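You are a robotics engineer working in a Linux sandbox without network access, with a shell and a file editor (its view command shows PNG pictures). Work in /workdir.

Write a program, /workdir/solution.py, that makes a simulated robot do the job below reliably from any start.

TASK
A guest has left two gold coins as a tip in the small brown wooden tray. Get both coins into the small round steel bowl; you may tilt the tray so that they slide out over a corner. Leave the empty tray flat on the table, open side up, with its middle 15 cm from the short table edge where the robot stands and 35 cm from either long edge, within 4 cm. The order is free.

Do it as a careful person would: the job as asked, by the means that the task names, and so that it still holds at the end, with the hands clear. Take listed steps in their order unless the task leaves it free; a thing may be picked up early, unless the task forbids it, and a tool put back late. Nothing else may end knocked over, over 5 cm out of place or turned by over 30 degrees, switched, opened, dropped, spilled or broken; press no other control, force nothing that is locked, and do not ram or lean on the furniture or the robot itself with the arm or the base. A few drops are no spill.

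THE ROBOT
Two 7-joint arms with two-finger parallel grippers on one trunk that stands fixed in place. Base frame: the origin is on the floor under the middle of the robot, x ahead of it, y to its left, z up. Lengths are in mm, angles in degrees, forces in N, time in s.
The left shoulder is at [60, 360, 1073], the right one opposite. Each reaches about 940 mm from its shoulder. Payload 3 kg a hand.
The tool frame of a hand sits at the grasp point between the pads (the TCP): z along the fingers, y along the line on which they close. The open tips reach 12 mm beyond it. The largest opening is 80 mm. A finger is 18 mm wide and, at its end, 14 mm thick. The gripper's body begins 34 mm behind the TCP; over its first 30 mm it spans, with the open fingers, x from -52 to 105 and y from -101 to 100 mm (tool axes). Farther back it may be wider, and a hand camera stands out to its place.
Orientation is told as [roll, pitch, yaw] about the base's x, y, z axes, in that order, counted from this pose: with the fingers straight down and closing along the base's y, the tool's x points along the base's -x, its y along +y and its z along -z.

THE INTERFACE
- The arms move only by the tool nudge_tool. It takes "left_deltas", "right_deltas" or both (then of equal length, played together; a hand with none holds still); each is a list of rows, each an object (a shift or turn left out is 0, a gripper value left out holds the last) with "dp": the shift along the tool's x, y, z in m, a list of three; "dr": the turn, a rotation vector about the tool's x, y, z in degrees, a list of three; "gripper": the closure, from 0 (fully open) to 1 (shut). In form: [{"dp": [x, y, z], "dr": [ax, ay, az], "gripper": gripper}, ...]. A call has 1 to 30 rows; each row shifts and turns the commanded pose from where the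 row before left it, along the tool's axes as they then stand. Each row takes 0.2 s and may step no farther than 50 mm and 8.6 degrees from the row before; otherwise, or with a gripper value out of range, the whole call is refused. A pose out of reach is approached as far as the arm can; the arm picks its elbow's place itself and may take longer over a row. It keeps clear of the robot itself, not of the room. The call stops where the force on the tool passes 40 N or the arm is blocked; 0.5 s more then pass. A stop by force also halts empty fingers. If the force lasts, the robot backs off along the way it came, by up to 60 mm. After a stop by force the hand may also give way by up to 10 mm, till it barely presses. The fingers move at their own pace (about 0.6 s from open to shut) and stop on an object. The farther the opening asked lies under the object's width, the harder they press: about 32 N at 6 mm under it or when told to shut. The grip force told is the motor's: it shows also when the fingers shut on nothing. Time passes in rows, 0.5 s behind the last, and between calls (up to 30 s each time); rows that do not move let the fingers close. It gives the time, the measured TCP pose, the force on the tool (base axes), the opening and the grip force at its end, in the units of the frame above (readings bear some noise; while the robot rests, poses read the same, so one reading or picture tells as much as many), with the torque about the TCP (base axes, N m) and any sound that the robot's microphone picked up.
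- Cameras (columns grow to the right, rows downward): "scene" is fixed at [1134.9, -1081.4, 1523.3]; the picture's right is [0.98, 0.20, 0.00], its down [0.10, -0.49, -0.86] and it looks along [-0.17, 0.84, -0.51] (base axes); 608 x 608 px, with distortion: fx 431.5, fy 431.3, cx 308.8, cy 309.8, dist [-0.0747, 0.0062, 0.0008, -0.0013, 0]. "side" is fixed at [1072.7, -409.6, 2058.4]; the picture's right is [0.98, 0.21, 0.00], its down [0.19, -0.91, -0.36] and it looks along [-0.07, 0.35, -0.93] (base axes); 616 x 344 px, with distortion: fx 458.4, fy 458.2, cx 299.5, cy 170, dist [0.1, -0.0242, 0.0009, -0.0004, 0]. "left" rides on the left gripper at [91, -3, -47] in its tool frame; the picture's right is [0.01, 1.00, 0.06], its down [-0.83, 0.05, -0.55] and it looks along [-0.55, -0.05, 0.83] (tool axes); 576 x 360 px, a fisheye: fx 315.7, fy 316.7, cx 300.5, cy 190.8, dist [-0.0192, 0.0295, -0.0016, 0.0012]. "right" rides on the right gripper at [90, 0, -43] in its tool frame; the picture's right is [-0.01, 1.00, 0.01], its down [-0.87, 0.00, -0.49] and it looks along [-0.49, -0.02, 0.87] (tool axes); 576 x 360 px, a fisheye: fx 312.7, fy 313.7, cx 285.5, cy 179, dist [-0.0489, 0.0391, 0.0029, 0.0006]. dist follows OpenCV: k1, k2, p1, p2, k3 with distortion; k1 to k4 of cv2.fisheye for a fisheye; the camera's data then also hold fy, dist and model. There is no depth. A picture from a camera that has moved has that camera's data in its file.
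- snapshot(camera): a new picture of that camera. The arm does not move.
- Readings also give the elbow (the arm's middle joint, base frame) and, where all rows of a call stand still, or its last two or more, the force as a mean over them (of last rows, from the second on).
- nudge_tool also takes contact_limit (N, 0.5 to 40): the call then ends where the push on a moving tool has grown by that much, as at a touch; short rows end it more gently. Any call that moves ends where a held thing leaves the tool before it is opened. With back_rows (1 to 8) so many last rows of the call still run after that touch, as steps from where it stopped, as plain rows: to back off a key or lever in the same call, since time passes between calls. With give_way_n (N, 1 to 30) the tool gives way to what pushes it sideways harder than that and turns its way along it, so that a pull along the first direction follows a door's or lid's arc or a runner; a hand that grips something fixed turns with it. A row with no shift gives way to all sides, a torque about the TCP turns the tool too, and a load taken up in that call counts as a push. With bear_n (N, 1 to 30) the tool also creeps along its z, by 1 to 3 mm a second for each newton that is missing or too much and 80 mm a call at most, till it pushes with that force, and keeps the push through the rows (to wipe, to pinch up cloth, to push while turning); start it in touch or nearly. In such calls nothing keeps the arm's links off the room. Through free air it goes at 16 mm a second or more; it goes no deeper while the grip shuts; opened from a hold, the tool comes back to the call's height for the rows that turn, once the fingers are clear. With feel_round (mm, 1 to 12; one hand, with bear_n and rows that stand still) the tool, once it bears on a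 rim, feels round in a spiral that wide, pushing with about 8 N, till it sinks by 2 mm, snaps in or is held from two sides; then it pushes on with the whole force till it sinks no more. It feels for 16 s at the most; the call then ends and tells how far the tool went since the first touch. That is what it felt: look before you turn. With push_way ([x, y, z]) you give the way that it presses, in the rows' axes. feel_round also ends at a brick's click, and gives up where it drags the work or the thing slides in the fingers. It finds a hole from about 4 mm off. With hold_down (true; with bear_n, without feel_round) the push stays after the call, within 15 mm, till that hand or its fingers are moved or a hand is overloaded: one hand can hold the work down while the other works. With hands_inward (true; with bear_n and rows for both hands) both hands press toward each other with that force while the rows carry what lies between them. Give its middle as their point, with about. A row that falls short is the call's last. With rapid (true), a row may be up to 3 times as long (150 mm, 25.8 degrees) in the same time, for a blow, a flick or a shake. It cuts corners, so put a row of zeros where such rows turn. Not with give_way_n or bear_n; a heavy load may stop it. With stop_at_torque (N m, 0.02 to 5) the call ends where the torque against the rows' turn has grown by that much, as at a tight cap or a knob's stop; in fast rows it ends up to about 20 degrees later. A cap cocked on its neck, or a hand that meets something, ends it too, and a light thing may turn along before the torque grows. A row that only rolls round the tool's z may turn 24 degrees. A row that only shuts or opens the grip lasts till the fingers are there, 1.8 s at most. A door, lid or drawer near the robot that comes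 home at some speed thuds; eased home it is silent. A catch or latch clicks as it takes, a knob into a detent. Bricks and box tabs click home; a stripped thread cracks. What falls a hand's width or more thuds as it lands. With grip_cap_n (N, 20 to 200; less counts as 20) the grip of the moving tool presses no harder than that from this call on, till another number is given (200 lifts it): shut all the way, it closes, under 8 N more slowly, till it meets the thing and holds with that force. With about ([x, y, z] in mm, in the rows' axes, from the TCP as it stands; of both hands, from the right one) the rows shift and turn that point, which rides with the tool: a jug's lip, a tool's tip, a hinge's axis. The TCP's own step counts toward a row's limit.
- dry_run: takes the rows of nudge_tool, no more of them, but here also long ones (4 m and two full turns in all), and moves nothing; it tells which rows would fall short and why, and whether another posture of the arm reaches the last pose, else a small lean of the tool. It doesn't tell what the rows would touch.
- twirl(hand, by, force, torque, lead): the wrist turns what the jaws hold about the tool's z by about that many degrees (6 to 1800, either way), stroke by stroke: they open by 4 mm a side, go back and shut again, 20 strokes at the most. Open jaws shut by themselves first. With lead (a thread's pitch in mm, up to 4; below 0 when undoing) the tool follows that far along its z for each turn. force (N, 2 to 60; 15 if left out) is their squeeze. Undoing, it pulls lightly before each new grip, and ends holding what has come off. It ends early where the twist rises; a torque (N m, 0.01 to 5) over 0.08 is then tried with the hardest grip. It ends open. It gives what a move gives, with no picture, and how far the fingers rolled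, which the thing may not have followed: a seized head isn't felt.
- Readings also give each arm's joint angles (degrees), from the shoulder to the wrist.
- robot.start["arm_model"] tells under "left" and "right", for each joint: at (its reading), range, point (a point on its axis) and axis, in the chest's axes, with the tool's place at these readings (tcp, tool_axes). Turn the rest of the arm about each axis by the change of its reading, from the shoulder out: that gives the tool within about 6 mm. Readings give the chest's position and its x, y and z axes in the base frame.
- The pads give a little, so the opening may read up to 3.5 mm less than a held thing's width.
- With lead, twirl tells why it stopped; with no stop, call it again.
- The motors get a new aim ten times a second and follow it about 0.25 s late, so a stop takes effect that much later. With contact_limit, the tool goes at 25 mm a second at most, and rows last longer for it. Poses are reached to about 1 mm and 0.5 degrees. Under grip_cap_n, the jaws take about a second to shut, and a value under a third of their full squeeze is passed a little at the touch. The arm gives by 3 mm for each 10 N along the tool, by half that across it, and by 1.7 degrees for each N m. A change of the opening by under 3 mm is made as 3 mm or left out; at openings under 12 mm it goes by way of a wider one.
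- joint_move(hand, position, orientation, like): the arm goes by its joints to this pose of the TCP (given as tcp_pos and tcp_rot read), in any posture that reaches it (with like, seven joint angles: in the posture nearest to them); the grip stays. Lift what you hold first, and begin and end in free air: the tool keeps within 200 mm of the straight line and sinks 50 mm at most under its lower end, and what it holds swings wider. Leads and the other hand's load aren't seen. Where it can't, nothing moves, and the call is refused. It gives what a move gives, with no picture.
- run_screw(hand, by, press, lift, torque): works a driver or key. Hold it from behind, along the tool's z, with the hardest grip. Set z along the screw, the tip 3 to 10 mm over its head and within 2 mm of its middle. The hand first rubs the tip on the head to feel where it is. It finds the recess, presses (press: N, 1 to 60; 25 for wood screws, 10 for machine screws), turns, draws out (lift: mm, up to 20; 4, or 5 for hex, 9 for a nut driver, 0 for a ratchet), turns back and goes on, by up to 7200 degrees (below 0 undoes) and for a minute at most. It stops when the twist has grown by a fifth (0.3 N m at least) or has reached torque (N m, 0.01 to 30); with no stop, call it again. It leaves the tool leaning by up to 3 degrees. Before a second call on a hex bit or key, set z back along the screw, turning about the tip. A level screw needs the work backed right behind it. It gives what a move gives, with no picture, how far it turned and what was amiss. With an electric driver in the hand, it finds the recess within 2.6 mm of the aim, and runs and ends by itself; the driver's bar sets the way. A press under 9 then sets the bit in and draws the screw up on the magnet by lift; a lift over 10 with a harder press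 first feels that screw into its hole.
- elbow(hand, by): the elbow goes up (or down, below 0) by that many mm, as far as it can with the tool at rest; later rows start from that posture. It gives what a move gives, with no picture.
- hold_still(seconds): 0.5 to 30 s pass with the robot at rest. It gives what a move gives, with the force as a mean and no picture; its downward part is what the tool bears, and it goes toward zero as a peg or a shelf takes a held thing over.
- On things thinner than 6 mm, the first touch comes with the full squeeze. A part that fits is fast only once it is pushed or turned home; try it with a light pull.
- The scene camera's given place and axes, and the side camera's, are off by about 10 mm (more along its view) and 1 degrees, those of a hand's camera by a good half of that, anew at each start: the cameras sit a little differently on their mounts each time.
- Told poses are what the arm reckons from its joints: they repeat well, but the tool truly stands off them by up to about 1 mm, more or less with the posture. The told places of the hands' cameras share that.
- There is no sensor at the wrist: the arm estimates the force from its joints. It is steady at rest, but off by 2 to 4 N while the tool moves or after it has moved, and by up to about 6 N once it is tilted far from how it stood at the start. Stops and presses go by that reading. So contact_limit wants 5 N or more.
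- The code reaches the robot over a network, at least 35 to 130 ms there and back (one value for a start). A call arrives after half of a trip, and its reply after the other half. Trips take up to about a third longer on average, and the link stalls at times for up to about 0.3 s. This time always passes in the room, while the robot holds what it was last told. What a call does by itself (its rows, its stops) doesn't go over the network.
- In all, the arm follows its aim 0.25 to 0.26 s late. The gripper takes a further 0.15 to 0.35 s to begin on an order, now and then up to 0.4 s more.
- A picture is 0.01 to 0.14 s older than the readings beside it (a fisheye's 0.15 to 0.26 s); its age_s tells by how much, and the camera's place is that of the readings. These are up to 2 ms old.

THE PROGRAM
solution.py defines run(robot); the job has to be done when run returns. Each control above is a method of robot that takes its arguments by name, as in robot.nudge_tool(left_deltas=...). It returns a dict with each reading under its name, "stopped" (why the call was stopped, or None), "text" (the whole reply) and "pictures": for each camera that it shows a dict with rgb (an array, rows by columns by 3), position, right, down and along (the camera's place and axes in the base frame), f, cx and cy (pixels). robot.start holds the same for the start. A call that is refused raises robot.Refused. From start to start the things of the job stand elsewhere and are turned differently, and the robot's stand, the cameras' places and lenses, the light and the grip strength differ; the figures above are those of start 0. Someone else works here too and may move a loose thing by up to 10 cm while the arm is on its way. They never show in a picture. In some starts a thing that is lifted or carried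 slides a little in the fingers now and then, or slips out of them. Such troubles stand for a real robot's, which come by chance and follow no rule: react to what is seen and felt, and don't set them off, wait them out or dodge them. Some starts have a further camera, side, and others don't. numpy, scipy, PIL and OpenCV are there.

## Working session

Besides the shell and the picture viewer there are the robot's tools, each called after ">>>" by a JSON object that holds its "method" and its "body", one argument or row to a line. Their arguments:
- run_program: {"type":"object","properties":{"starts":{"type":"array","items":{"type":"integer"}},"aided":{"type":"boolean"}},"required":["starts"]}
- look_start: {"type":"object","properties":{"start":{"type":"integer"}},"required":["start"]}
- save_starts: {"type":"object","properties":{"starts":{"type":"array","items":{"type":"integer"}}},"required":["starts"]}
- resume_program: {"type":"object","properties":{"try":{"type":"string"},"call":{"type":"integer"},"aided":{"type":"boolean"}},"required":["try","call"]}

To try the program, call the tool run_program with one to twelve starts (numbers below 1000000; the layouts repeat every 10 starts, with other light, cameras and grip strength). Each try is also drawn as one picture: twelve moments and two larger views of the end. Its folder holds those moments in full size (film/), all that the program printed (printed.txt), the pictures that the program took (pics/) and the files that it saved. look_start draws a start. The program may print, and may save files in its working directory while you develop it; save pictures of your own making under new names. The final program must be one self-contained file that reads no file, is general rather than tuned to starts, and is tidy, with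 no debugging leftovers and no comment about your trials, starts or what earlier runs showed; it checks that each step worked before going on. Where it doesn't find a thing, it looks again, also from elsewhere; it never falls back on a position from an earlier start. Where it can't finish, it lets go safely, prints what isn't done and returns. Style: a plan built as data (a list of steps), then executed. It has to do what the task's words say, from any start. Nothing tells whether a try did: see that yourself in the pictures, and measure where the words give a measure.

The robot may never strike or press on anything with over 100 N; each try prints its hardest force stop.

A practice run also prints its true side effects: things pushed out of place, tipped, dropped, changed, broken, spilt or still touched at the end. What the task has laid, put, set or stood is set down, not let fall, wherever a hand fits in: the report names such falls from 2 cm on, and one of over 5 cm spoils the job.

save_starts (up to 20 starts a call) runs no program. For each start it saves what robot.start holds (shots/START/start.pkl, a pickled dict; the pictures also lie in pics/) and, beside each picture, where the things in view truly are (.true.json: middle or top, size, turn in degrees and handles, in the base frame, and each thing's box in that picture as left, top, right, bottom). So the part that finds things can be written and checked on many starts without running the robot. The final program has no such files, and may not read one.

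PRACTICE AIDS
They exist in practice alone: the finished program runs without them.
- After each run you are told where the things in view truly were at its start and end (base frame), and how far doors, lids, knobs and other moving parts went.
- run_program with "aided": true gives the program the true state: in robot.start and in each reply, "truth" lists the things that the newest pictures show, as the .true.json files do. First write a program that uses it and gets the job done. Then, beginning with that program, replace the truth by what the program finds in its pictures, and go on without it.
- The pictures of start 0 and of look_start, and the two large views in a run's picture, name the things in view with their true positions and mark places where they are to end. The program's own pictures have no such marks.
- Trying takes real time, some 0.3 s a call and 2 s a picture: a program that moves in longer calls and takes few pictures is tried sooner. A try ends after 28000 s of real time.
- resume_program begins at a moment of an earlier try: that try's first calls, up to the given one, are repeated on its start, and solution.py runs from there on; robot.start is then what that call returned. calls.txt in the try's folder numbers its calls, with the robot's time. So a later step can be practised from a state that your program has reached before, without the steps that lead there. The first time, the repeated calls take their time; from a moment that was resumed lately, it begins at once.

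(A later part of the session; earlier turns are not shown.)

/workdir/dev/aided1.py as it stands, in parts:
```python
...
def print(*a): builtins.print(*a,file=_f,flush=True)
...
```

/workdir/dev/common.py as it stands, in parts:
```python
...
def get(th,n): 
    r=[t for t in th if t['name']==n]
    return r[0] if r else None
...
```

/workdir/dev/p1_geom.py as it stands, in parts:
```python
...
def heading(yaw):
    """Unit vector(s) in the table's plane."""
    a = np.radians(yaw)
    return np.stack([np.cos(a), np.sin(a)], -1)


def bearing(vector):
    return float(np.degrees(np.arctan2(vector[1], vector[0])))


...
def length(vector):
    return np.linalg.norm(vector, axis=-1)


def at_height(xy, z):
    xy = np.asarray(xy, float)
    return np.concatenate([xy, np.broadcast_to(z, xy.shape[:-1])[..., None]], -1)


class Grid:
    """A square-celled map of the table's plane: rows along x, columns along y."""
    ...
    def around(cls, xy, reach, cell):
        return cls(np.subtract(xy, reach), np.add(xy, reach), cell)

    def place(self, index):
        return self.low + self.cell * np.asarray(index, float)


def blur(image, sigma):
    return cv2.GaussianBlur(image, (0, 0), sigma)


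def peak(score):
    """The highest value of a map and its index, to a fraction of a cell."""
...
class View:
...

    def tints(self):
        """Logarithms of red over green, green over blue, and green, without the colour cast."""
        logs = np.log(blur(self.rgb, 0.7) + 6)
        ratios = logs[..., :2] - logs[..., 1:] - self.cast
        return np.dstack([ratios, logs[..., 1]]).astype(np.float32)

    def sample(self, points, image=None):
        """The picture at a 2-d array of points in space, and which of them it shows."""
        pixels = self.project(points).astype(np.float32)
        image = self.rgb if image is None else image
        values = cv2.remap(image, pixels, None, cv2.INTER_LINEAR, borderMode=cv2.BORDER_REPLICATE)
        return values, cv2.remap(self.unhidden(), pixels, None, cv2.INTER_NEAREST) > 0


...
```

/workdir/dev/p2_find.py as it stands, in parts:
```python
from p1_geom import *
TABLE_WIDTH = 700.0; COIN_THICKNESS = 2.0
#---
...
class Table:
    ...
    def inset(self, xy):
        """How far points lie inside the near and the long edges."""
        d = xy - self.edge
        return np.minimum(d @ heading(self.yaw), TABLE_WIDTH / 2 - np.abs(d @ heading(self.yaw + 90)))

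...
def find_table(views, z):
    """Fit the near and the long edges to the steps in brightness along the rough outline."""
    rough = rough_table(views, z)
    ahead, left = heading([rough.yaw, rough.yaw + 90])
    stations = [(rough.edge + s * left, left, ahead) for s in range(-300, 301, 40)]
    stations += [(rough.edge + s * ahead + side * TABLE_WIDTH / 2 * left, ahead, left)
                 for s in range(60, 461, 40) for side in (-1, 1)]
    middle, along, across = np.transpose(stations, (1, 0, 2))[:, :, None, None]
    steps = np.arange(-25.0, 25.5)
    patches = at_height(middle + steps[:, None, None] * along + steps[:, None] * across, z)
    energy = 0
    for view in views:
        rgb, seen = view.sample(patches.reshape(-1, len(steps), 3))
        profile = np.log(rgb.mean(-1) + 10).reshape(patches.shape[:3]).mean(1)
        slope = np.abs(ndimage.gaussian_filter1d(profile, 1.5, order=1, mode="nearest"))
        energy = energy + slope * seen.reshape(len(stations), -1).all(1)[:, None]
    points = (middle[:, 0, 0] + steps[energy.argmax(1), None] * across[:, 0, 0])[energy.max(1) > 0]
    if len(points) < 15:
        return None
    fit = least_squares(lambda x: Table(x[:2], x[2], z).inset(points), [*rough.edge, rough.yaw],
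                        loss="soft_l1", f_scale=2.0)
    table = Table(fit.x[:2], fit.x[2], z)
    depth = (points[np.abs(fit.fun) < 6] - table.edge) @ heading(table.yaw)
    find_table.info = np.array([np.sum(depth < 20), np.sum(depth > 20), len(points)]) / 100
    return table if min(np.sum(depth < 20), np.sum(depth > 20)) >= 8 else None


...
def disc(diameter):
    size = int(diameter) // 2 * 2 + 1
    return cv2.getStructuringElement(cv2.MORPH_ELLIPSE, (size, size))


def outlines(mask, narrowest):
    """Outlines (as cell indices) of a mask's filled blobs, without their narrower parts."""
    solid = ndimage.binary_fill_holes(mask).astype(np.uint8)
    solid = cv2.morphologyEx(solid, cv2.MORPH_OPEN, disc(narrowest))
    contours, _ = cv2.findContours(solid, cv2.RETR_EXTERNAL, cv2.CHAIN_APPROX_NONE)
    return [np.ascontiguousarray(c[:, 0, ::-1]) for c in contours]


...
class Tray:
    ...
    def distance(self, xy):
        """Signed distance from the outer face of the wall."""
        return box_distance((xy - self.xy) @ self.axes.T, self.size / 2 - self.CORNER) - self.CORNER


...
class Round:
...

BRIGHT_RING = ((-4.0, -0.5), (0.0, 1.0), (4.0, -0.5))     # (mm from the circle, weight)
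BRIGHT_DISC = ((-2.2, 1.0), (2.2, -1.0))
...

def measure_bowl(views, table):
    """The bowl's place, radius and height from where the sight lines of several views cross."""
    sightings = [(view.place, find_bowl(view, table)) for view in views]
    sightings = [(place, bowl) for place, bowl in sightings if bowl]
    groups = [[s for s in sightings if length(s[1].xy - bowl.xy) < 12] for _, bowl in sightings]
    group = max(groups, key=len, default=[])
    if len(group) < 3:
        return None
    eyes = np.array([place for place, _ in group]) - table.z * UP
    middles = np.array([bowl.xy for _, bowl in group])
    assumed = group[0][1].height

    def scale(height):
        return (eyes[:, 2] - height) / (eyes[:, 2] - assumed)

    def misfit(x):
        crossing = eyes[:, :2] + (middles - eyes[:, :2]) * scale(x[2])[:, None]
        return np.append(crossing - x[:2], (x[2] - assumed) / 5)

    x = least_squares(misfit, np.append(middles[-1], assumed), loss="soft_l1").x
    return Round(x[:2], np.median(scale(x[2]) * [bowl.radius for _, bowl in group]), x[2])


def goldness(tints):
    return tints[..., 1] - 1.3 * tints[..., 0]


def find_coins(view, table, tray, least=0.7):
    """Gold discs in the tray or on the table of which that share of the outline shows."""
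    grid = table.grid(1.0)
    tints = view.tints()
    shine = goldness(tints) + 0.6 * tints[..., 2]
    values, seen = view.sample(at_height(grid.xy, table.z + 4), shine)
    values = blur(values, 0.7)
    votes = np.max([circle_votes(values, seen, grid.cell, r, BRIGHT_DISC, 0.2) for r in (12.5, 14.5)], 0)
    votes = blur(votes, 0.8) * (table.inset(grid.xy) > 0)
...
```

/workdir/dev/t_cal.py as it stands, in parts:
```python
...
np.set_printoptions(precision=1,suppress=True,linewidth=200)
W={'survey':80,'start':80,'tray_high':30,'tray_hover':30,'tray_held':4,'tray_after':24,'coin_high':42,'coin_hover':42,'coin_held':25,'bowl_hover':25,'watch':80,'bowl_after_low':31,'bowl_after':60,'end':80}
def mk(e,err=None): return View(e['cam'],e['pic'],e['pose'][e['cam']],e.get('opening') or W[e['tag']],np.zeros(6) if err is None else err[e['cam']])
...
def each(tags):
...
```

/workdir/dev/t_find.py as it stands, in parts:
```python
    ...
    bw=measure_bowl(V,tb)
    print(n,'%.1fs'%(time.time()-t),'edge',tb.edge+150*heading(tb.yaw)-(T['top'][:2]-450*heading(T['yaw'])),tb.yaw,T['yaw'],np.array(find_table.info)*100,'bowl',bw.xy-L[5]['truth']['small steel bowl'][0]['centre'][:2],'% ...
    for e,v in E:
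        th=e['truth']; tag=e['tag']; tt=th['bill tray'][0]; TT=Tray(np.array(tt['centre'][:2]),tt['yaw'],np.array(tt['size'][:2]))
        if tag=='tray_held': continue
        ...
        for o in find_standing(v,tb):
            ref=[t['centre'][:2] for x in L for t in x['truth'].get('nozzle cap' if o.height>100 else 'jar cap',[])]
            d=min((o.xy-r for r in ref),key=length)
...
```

View /workdir/dev/m.png

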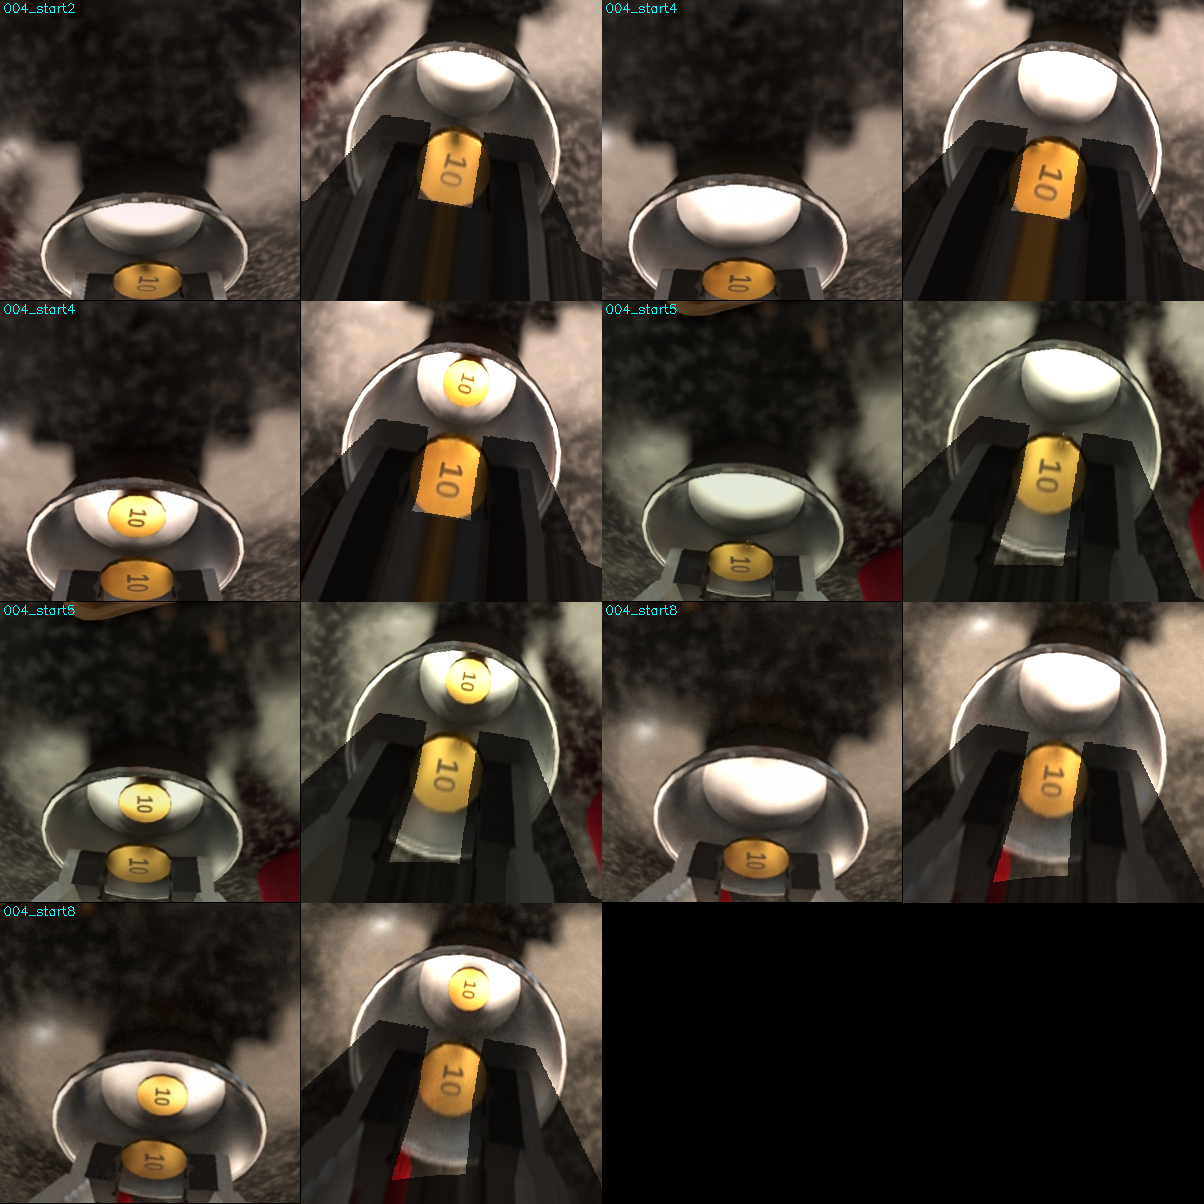

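```bash
cd /workdir/dev; python3 - <<'E'
s=open('p2_find.py').read()
a=s.index('BRIGHT_RING =')
s=s[:a]+'''# Profiles across a circle: pairs of offsets (mm outward), the first brighter than the second.
BRIGHT_RING = ((0.0, -4.0), (0.0, 4.0))
BRIGHT_DISC = ((-2.2, 2.2),)


def circle_votes(feature, seen, cell, radius, profile, contrast, showing=0.65):
    """For each cell, the share of the circle round it across which the feature has that profile.

    Hidden parts of a circle count against it only where less than showing is left.
    """
    margin = int((radius + 5) / cell) + 2
    rows, columns = feature.shape
    padded = np.pad(np.where(seen, blur(feature, 0.7), np.nan), margin, constant_values=np.nan)

    def shifted(shift):
        i, j = margin + np.rint(shift / cell).astype(int)
        return padded[i:i + rows, j:j + columns]

    ways = heading(np.arange(0, 360, 10))
    votes, voters = np.zeros((2, rows, columns), np.float32)
    for way in ways:
        step = np.min([shifted(way * (radius + a)) - shifted(way * (radius + b)) for a, b in profile], 0)
        votes += np.nan_to_num(np.clip(step / contrast, 0, 1))
        voters += ~np.isnan(step)
    return blur(votes / np.maximum(voters, showing * len(ways)), 0.6)


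def fit_circle(view, feature, guess, z, profile, contrast):
    """Refine a circle on the picture. Returns it and the share of its outline that shows."""
    def along(centre, radii):
        values, seen = view.sample(at_height(centre + ways[:, None] * radii[:, None], z + guess.height), feature)
        return np.where(seen, values, np.nan)

    ways = heading(np.arange(0, 360, 5))
    x, share = np.append(guess.xy, guess.radius), 0.0
    for search in (4.0, 2.5):
        radii = x[2] + np.arange(-search, search + 0.01, 0.25)
        step = np.min([along(x[:2], radii + 0.6 * a) - along(x[:2], radii + 0.6 * b) for a, b in profile], 0)
        step = np.nan_to_num(ndimage.gaussian_filter1d(step, 2, axis=1, mode="nearest"))
        points = (x[:2] + ways * radii[step.argmax(1), None])[step.max(1) > contrast]
        if len(points) < 15:
            return guess, 0.0
        fit = least_squares(lambda c, p=points: length(p - c[:2]) - c[2], x, loss="cauchy", f_scale=0.5)
        x, share = fit.x, np.sum(np.abs(fit.fun) < 0.5 + 0.02 * guess.radius) / len(ways)
    return Round(x[:2], x[2], guess.height), share


def rim_votes(view, table, grid, radius, height, showing=0.65):
    values, seen = view.sample(at_height(grid.xy, table.z + height), view.light())
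    votes = circle_votes(values, seen, grid.cell, radius, BRIGHT_RING, 0.2, showing)
    return votes * (table.inset(grid.xy) > 0)


def find_bowl(view, table, like=None):
    """The thin bright ring of the bowl's rim; like is the bowl as measured before."""
    radii, height = ([like.radius], like.height) if like else ([38, 40, 42, 44, 46], BOWL_HEIGHT)
    grid = table.grid(1.5)
    votes = [(*peak(rim_votes(view, table, grid, radius, height)), radius) for radius in radii]
    vote, index, radius = max(votes, key=lambda v: v[0])
    guess = Round(grid.place(index), radius, height)
    bowl, share = fit_circle(view, view.light(), guess, table.z, BRIGHT_RING, 0.06)
    find_bowl.info = (vote, share, bowl)
    return bowl if vote > 0.55 and share > 0.4 and abs(bowl.radius - radius) < 2.5 else None


def bowl_is_there(view, table, bowl):
    """From close above, where only parts of the rim show: do they lie where they should?"""
    grid = Grid.around(bowl.xy, 100, 1.0)
    vote, index = peak(rim_votes(view, table, grid, bowl.radius, bowl.height, showing=0.4))
    bowl_is_there.info = (vote, grid.place(index) - bowl.xy)
    return vote > 0.35 and length(grid.place(index) - bowl.xy) < 7


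'''+s[s.index('def measure_bowl'):s.index('def find_coins')]+'''def coin_coloured(tints, on_wood):
    """Gold; or, since only a coin glares like that on wood, nearly white."""
    gold = (goldness(tints) > 0.15) & (tints[..., 2] > np.log(45))
    green = (tints[..., 0] < 0.02) & (tints[..., 2] < np.log(130))
    return gold & ~green | on_wood & (tints[..., 2] > np.log(200)) & (tints[..., 0] < 0.1)


def find_coins(view, table, tray, least=0.6):
    """Coins in the tray or on the table of whose outline at least that share shows."""
    grid = table.grid(1.0)
    tints = view.tints()
    shine = goldness(tints) + 0.6 * tints[..., 2]
    on_wood = tray.distance(grid.xy) < 0
    heights = COIN_THICKNESS + Tray.WALL * on_wood
    flat, seen = view.sample(at_height(grid.xy, table.z + heights), np.dstack([tints, shine]))
    votes = np.max([circle_votes(flat[..., 3], seen, grid.cell, COIN_RADIUS + d, BRIGHT_DISC, 0.25)
                    for d in (-1, 1)], 0)
    face = disc(2 * COIN_RADIUS - 4)
    coloured = (seen & coin_coloured(flat, on_wood)).astype(np.float32)
    filled = cv2.filter2D(coloured, -1, face / face.sum())
    votes *= (0.6 + 0.4 * filled) * (filled > 0.4) * (table.inset(grid.xy) > 0)
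    coins = []
    find_coins.info = []
    for _ in range(8):
        vote, index = peak(votes)
        if vote < 0.35:
            break
        guess = Round(grid.place(index), COIN_RADIUS, heights[tuple(np.rint(index).astype(int))])
        votes[length(grid.xy - guess.xy) < 10] = 0
        coin, share = fit_circle(view, shine, guess, table.z, BRIGHT_DISC, 0.09)
        find_coins.info.append((coin, vote, share, None, share > least and abs(coin.radius - COIN_RADIUS) < 2.3))
        if share > least and abs(coin.radius - COIN_RADIUS) < 2.3:
            if all(length(coin.xy - other.xy) > 5 for other in coins):
                coins.append(coin)
    return coins


def gold_in_bowl(view, table, bowl):
    """The area (mm^2) of the bowl's floor that looks yellower than the steel round it."""
    grid = Grid.around(bowl.xy, bowl.radius, 1.0)
    tints, seen = view.sample(at_height(grid.xy, table.z + 6), view.tints())
    floor = seen & (length(grid.xy - bowl.xy) < 0.72 * bowl.radius) & (tints[..., 2] > np.log(60))
    if not floor.any():
        return 0
    yellow = tints[..., 1] > np.percentile(tints[..., 1][floor], 20) + 0.1
    return int(cv2.morphologyEx((floor & yellow).astype(np.uint8), cv2.MORPH_OPEN, disc(3)).sum())


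def update_standing(view, table, known):
    """The bottle and the spice jars, each found by the foot of its coloured blob.

    Those known before are kept unless the view shows their place without that colour.
    """
    tints = blur(view.tints(), 1.0)
    red, yellow, dark = tints[..., 0], tints[..., 1], tints[..., 2] < np.log(95)
    ketchup = (red > 0.75) & (yellow < 0.25 * red)
    chilli = (red > 0.42) & (red - yellow > 0.12) & (tints[..., 2] > np.log(35))
    herbs = (yellow > 0.17) & (red < 0.0)
    spice = dark & (chilli | herbs) & ~ndimage.maximum_filter(ndimage.minimum_filter(ketchup, 9), 17)
    grid = table.grid(2.0)
    things = []
    for colour, narrowest, radius, height in ((ketchup, 44, 29.0, 215.0), (spice, 18, 29.0, 88.0)):
        kept = []
        for thing in (t for t in known if t.height == height):
            body = at_height(Grid.around(thing.xy, 12, 2.0).xy, table.z + 12)
            shown, seen = view.sample(body, (colour | ketchup).astype(np.float32))
            if not seen.all() or shown.mean() > 0.05:
                kept.append(thing)
        shown, seen = view.sample(at_height(grid.xy, table.z + 3), colour.astype(np.float32))
        clear = ndimage.minimum_filter(seen, 7)
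        for outline in outlines((shown > 0.5) & seen & (table.inset(grid.xy) > 5), narrowest / grid.cell):
            offsets = grid.place(outline) - view.place[:2]
            foot = length(offsets) < length(offsets).min() + 10
            way = heading(bearing(offsets[foot].mean(0)))
            xy = view.place[:2] + way * (length(offsets).min() + 0.65 * narrowest)
            if clear[tuple(outline[foot].T)].all() and all(length(xy - t.xy) > 15 for t in kept):
                kept.append(Round(xy, radius, height))
        things += kept
    return things
'''
s=s.replace('COIN_THICKNESS = 2.0','COIN_THICKNESS = 2.0; COIN_RADIUS = 13.5; BOWL_HEIGHT = 37.0')
s=s.replace('''        rgb, seen = view.sample(patches.reshape(-1, len(steps), 3))
        profile = np.log(rgb.mean(-1) + 10).reshape(patches.shape[:3]).mean(1)''','''        light, seen = view.sample(patches.reshape(-1, len(steps), 3), view.light())
        profile = light.reshape(patches.shape[:3]).mean(1)''')
open('p2_find.py','w').write(s)
s=open('p1_geom.py').read()
s=s.replace('''    def tints(self):''','''    def light(self):
        return np.log(self.rgb.mean(-1) + 10)

    def tints(self):''')
open('p1_geom.py','w').write(s)
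E
cat > t.py <<'E'
from t_cal import *
from p2_find import *
S={}
def add(k,*v): S.setdefault(k,[]).append(v)
last=None
for n,th,v,tb in each(['start','survey','tray_high','tray_after','coin_high','coin_hover','bowl_hover','coin_held','bowl_after','bowl_after_low']):
    if n!=last: known=[]; last=n
    B=np.array(th['small steel bowl'][0]['centre'][:2]); bw=Round(B,42,37)
    tt=th['bill tray'][0]; TT=Tray(np.array(tt['centre'][:2]),tt['yaw'],np.array(tt['size'][:2]))
    low=v.tool[0][2]<tb.z+70; over=length(v.tool[0][:2]-B)<20; far=v.tool[0][2]>tb.z+200
    if low and over:
        r=bowl_is_there(v,tb,bw); add(f'there {r}',bowl_is_there.info[0]*10,*bowl_is_there.info[1])
    elif low:
        r=bowl_is_there(v,tb,Round(v.tool[0][:2],42,37)); add(f'there neg {r}',bowl_is_there.info[0]*10,length(bowl_is_there.info[1]))
    if not low:
        b=find_bowl(v,tb,bw); vote,share,bb=find_bowl.info; ok=length(bb.xy-B)<10
        add(f'bowl right={ok} acc={bool(b)}',*((bb.xy-B)*ok),bb.radius,vote*10,share*10)
        known=update_standing(v,tb,known)
        if not far:
            d=[length(t.xy-th['nozzle cap'][0]['centre'][:2]) for t in known if t.height>100]
            add('bottle',len(d),min(d+[999]),max(d+[0]))
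            J=[t['centre'][:2] for t in th.get('jar cap',[])]; K=[t.xy for t in known if t.height<100]
            if len(J)==2: add('jars found/false',sum(any(length(k-j)<25 for k in K) for j in J),sum(all(length(k-j)>25 for j in J) for k in K))
    if v.opening>=30 and not over:
        find_coins(v,tb,TT)
        for c,vote,share,tint,acc in find_coins.info:
            d=min((c.xy-k['centre'][:2] for k in th['coin']),key=length); ok=length(d)<7
            if length(c.xy-B)<45: continue
            add(f'coin far={far} right={ok} acc={acc}',*(d*ok),c.radius,vote*10,share*10)
    if length(v.tool[0][:2]-B)<60 and not far:
        k=sum(length(np.subtract(c['centre'][:2],B))<30 and c['centre'][2]<tb.z+12 for c in th['coin'])
        add(f'gold low={low} {min(k,1)}',gold_in_bowl(v,tb,bw))
for k in sorted(S):
    a=np.array(S[k],float); print(k.ljust(24),len(a),'min',a.min(0),'mean',np.mean(a,0),'max',a.max(0))
E
time python3 t.py
```

```text
bottle                   79 min [1.  0.3 0.9] mean [1.4 2.4 9.9] max [ 3.   8.1 34. ]
bowl right=False acc=False 25 min [-0.  -0.  39.7  2.   1.8] mean [ 0.   0.  41.6  2.6  2.8] max [-0.  -0.  42.9  3.1  3.8]
bowl right=True acc=False 89 min [-3.4 -3.3 38.7  2.6  0. ] mean [ 0.1  0.2 41.5  4.7  5.9] max [ 3.1  3.5 43.9  5.5  8.5]
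bowl right=True acc=True 95 min [-2.7 -1.3 40.6  5.5  4.6] mean [ 0.2  0.4 41.8  6.2  7.4] max [ 2.5  3.7 42.3  7.8  9.7]
coin far=False right=False acc=False 29 min [ 0.  -0.  10.7  3.5  1.7] mean [ 0.   0.  14.3  4.   2.7] max [ 0.  -0.  19.4  5.   4.2]
coin far=False right=True acc=False 3 min [-6.9  0.1  9.1  3.7  4.3] mean [-4.2  0.6 10.6  5.5  5.1] max [ 0.3  0.9 13.4  8.7  5.6]
coin far=False right=True acc=True 109 min [-1.7 -1.  12.3  9.5  9.7] mean [ 0.4  0.3 13.5  9.9 10. ] max [ 1.8  2.1 14.5 10.  10. ]
coin far=True right=False acc=False 60 min [0.  0.  7.7 3.5 1.5] mean [ 0.   0.  15.9  4.1  3.1] max [ 0.   0.  21.2  5.8  5.8]
coin far=True right=True acc=False 16 min [-6.4 -3.4  8.8  3.5  2.5] mean [ 0.   1.1 13.7  6.6  4.8] max [ 6.7  6.3 17.7  9.5  6.2]
coin far=True right=True acc=True 399 min [-3.4 -3.4 11.6  3.5  6.1] mean [ 0.   0.3 13.9  7.4  9. ] max [ 3.5  4.7 15.4 10.  10. ]
gold low=False 1         24 min [280.] mean [681.9] max [1391.]
gold low=True 0          13 min [0.] mean [11.7] max [89.]
gold low=True 1          36 min [83.] mean [560.2] max [866.]
jars found/false         79 min [2. 0.] mean [2. 0.] max [2. 0.]
there True               49 min [ 3.6 -1.2 -0.6] mean [5.5 0.6 0.6] max [7.3 2.1 2.9]
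there neg False          50 min [ 2.6 23.3] mean [ 3.3 94.8] max [  4.2 118. ]
real	1m32.593s
user	1m29.351s
sys	0m4.674s
```

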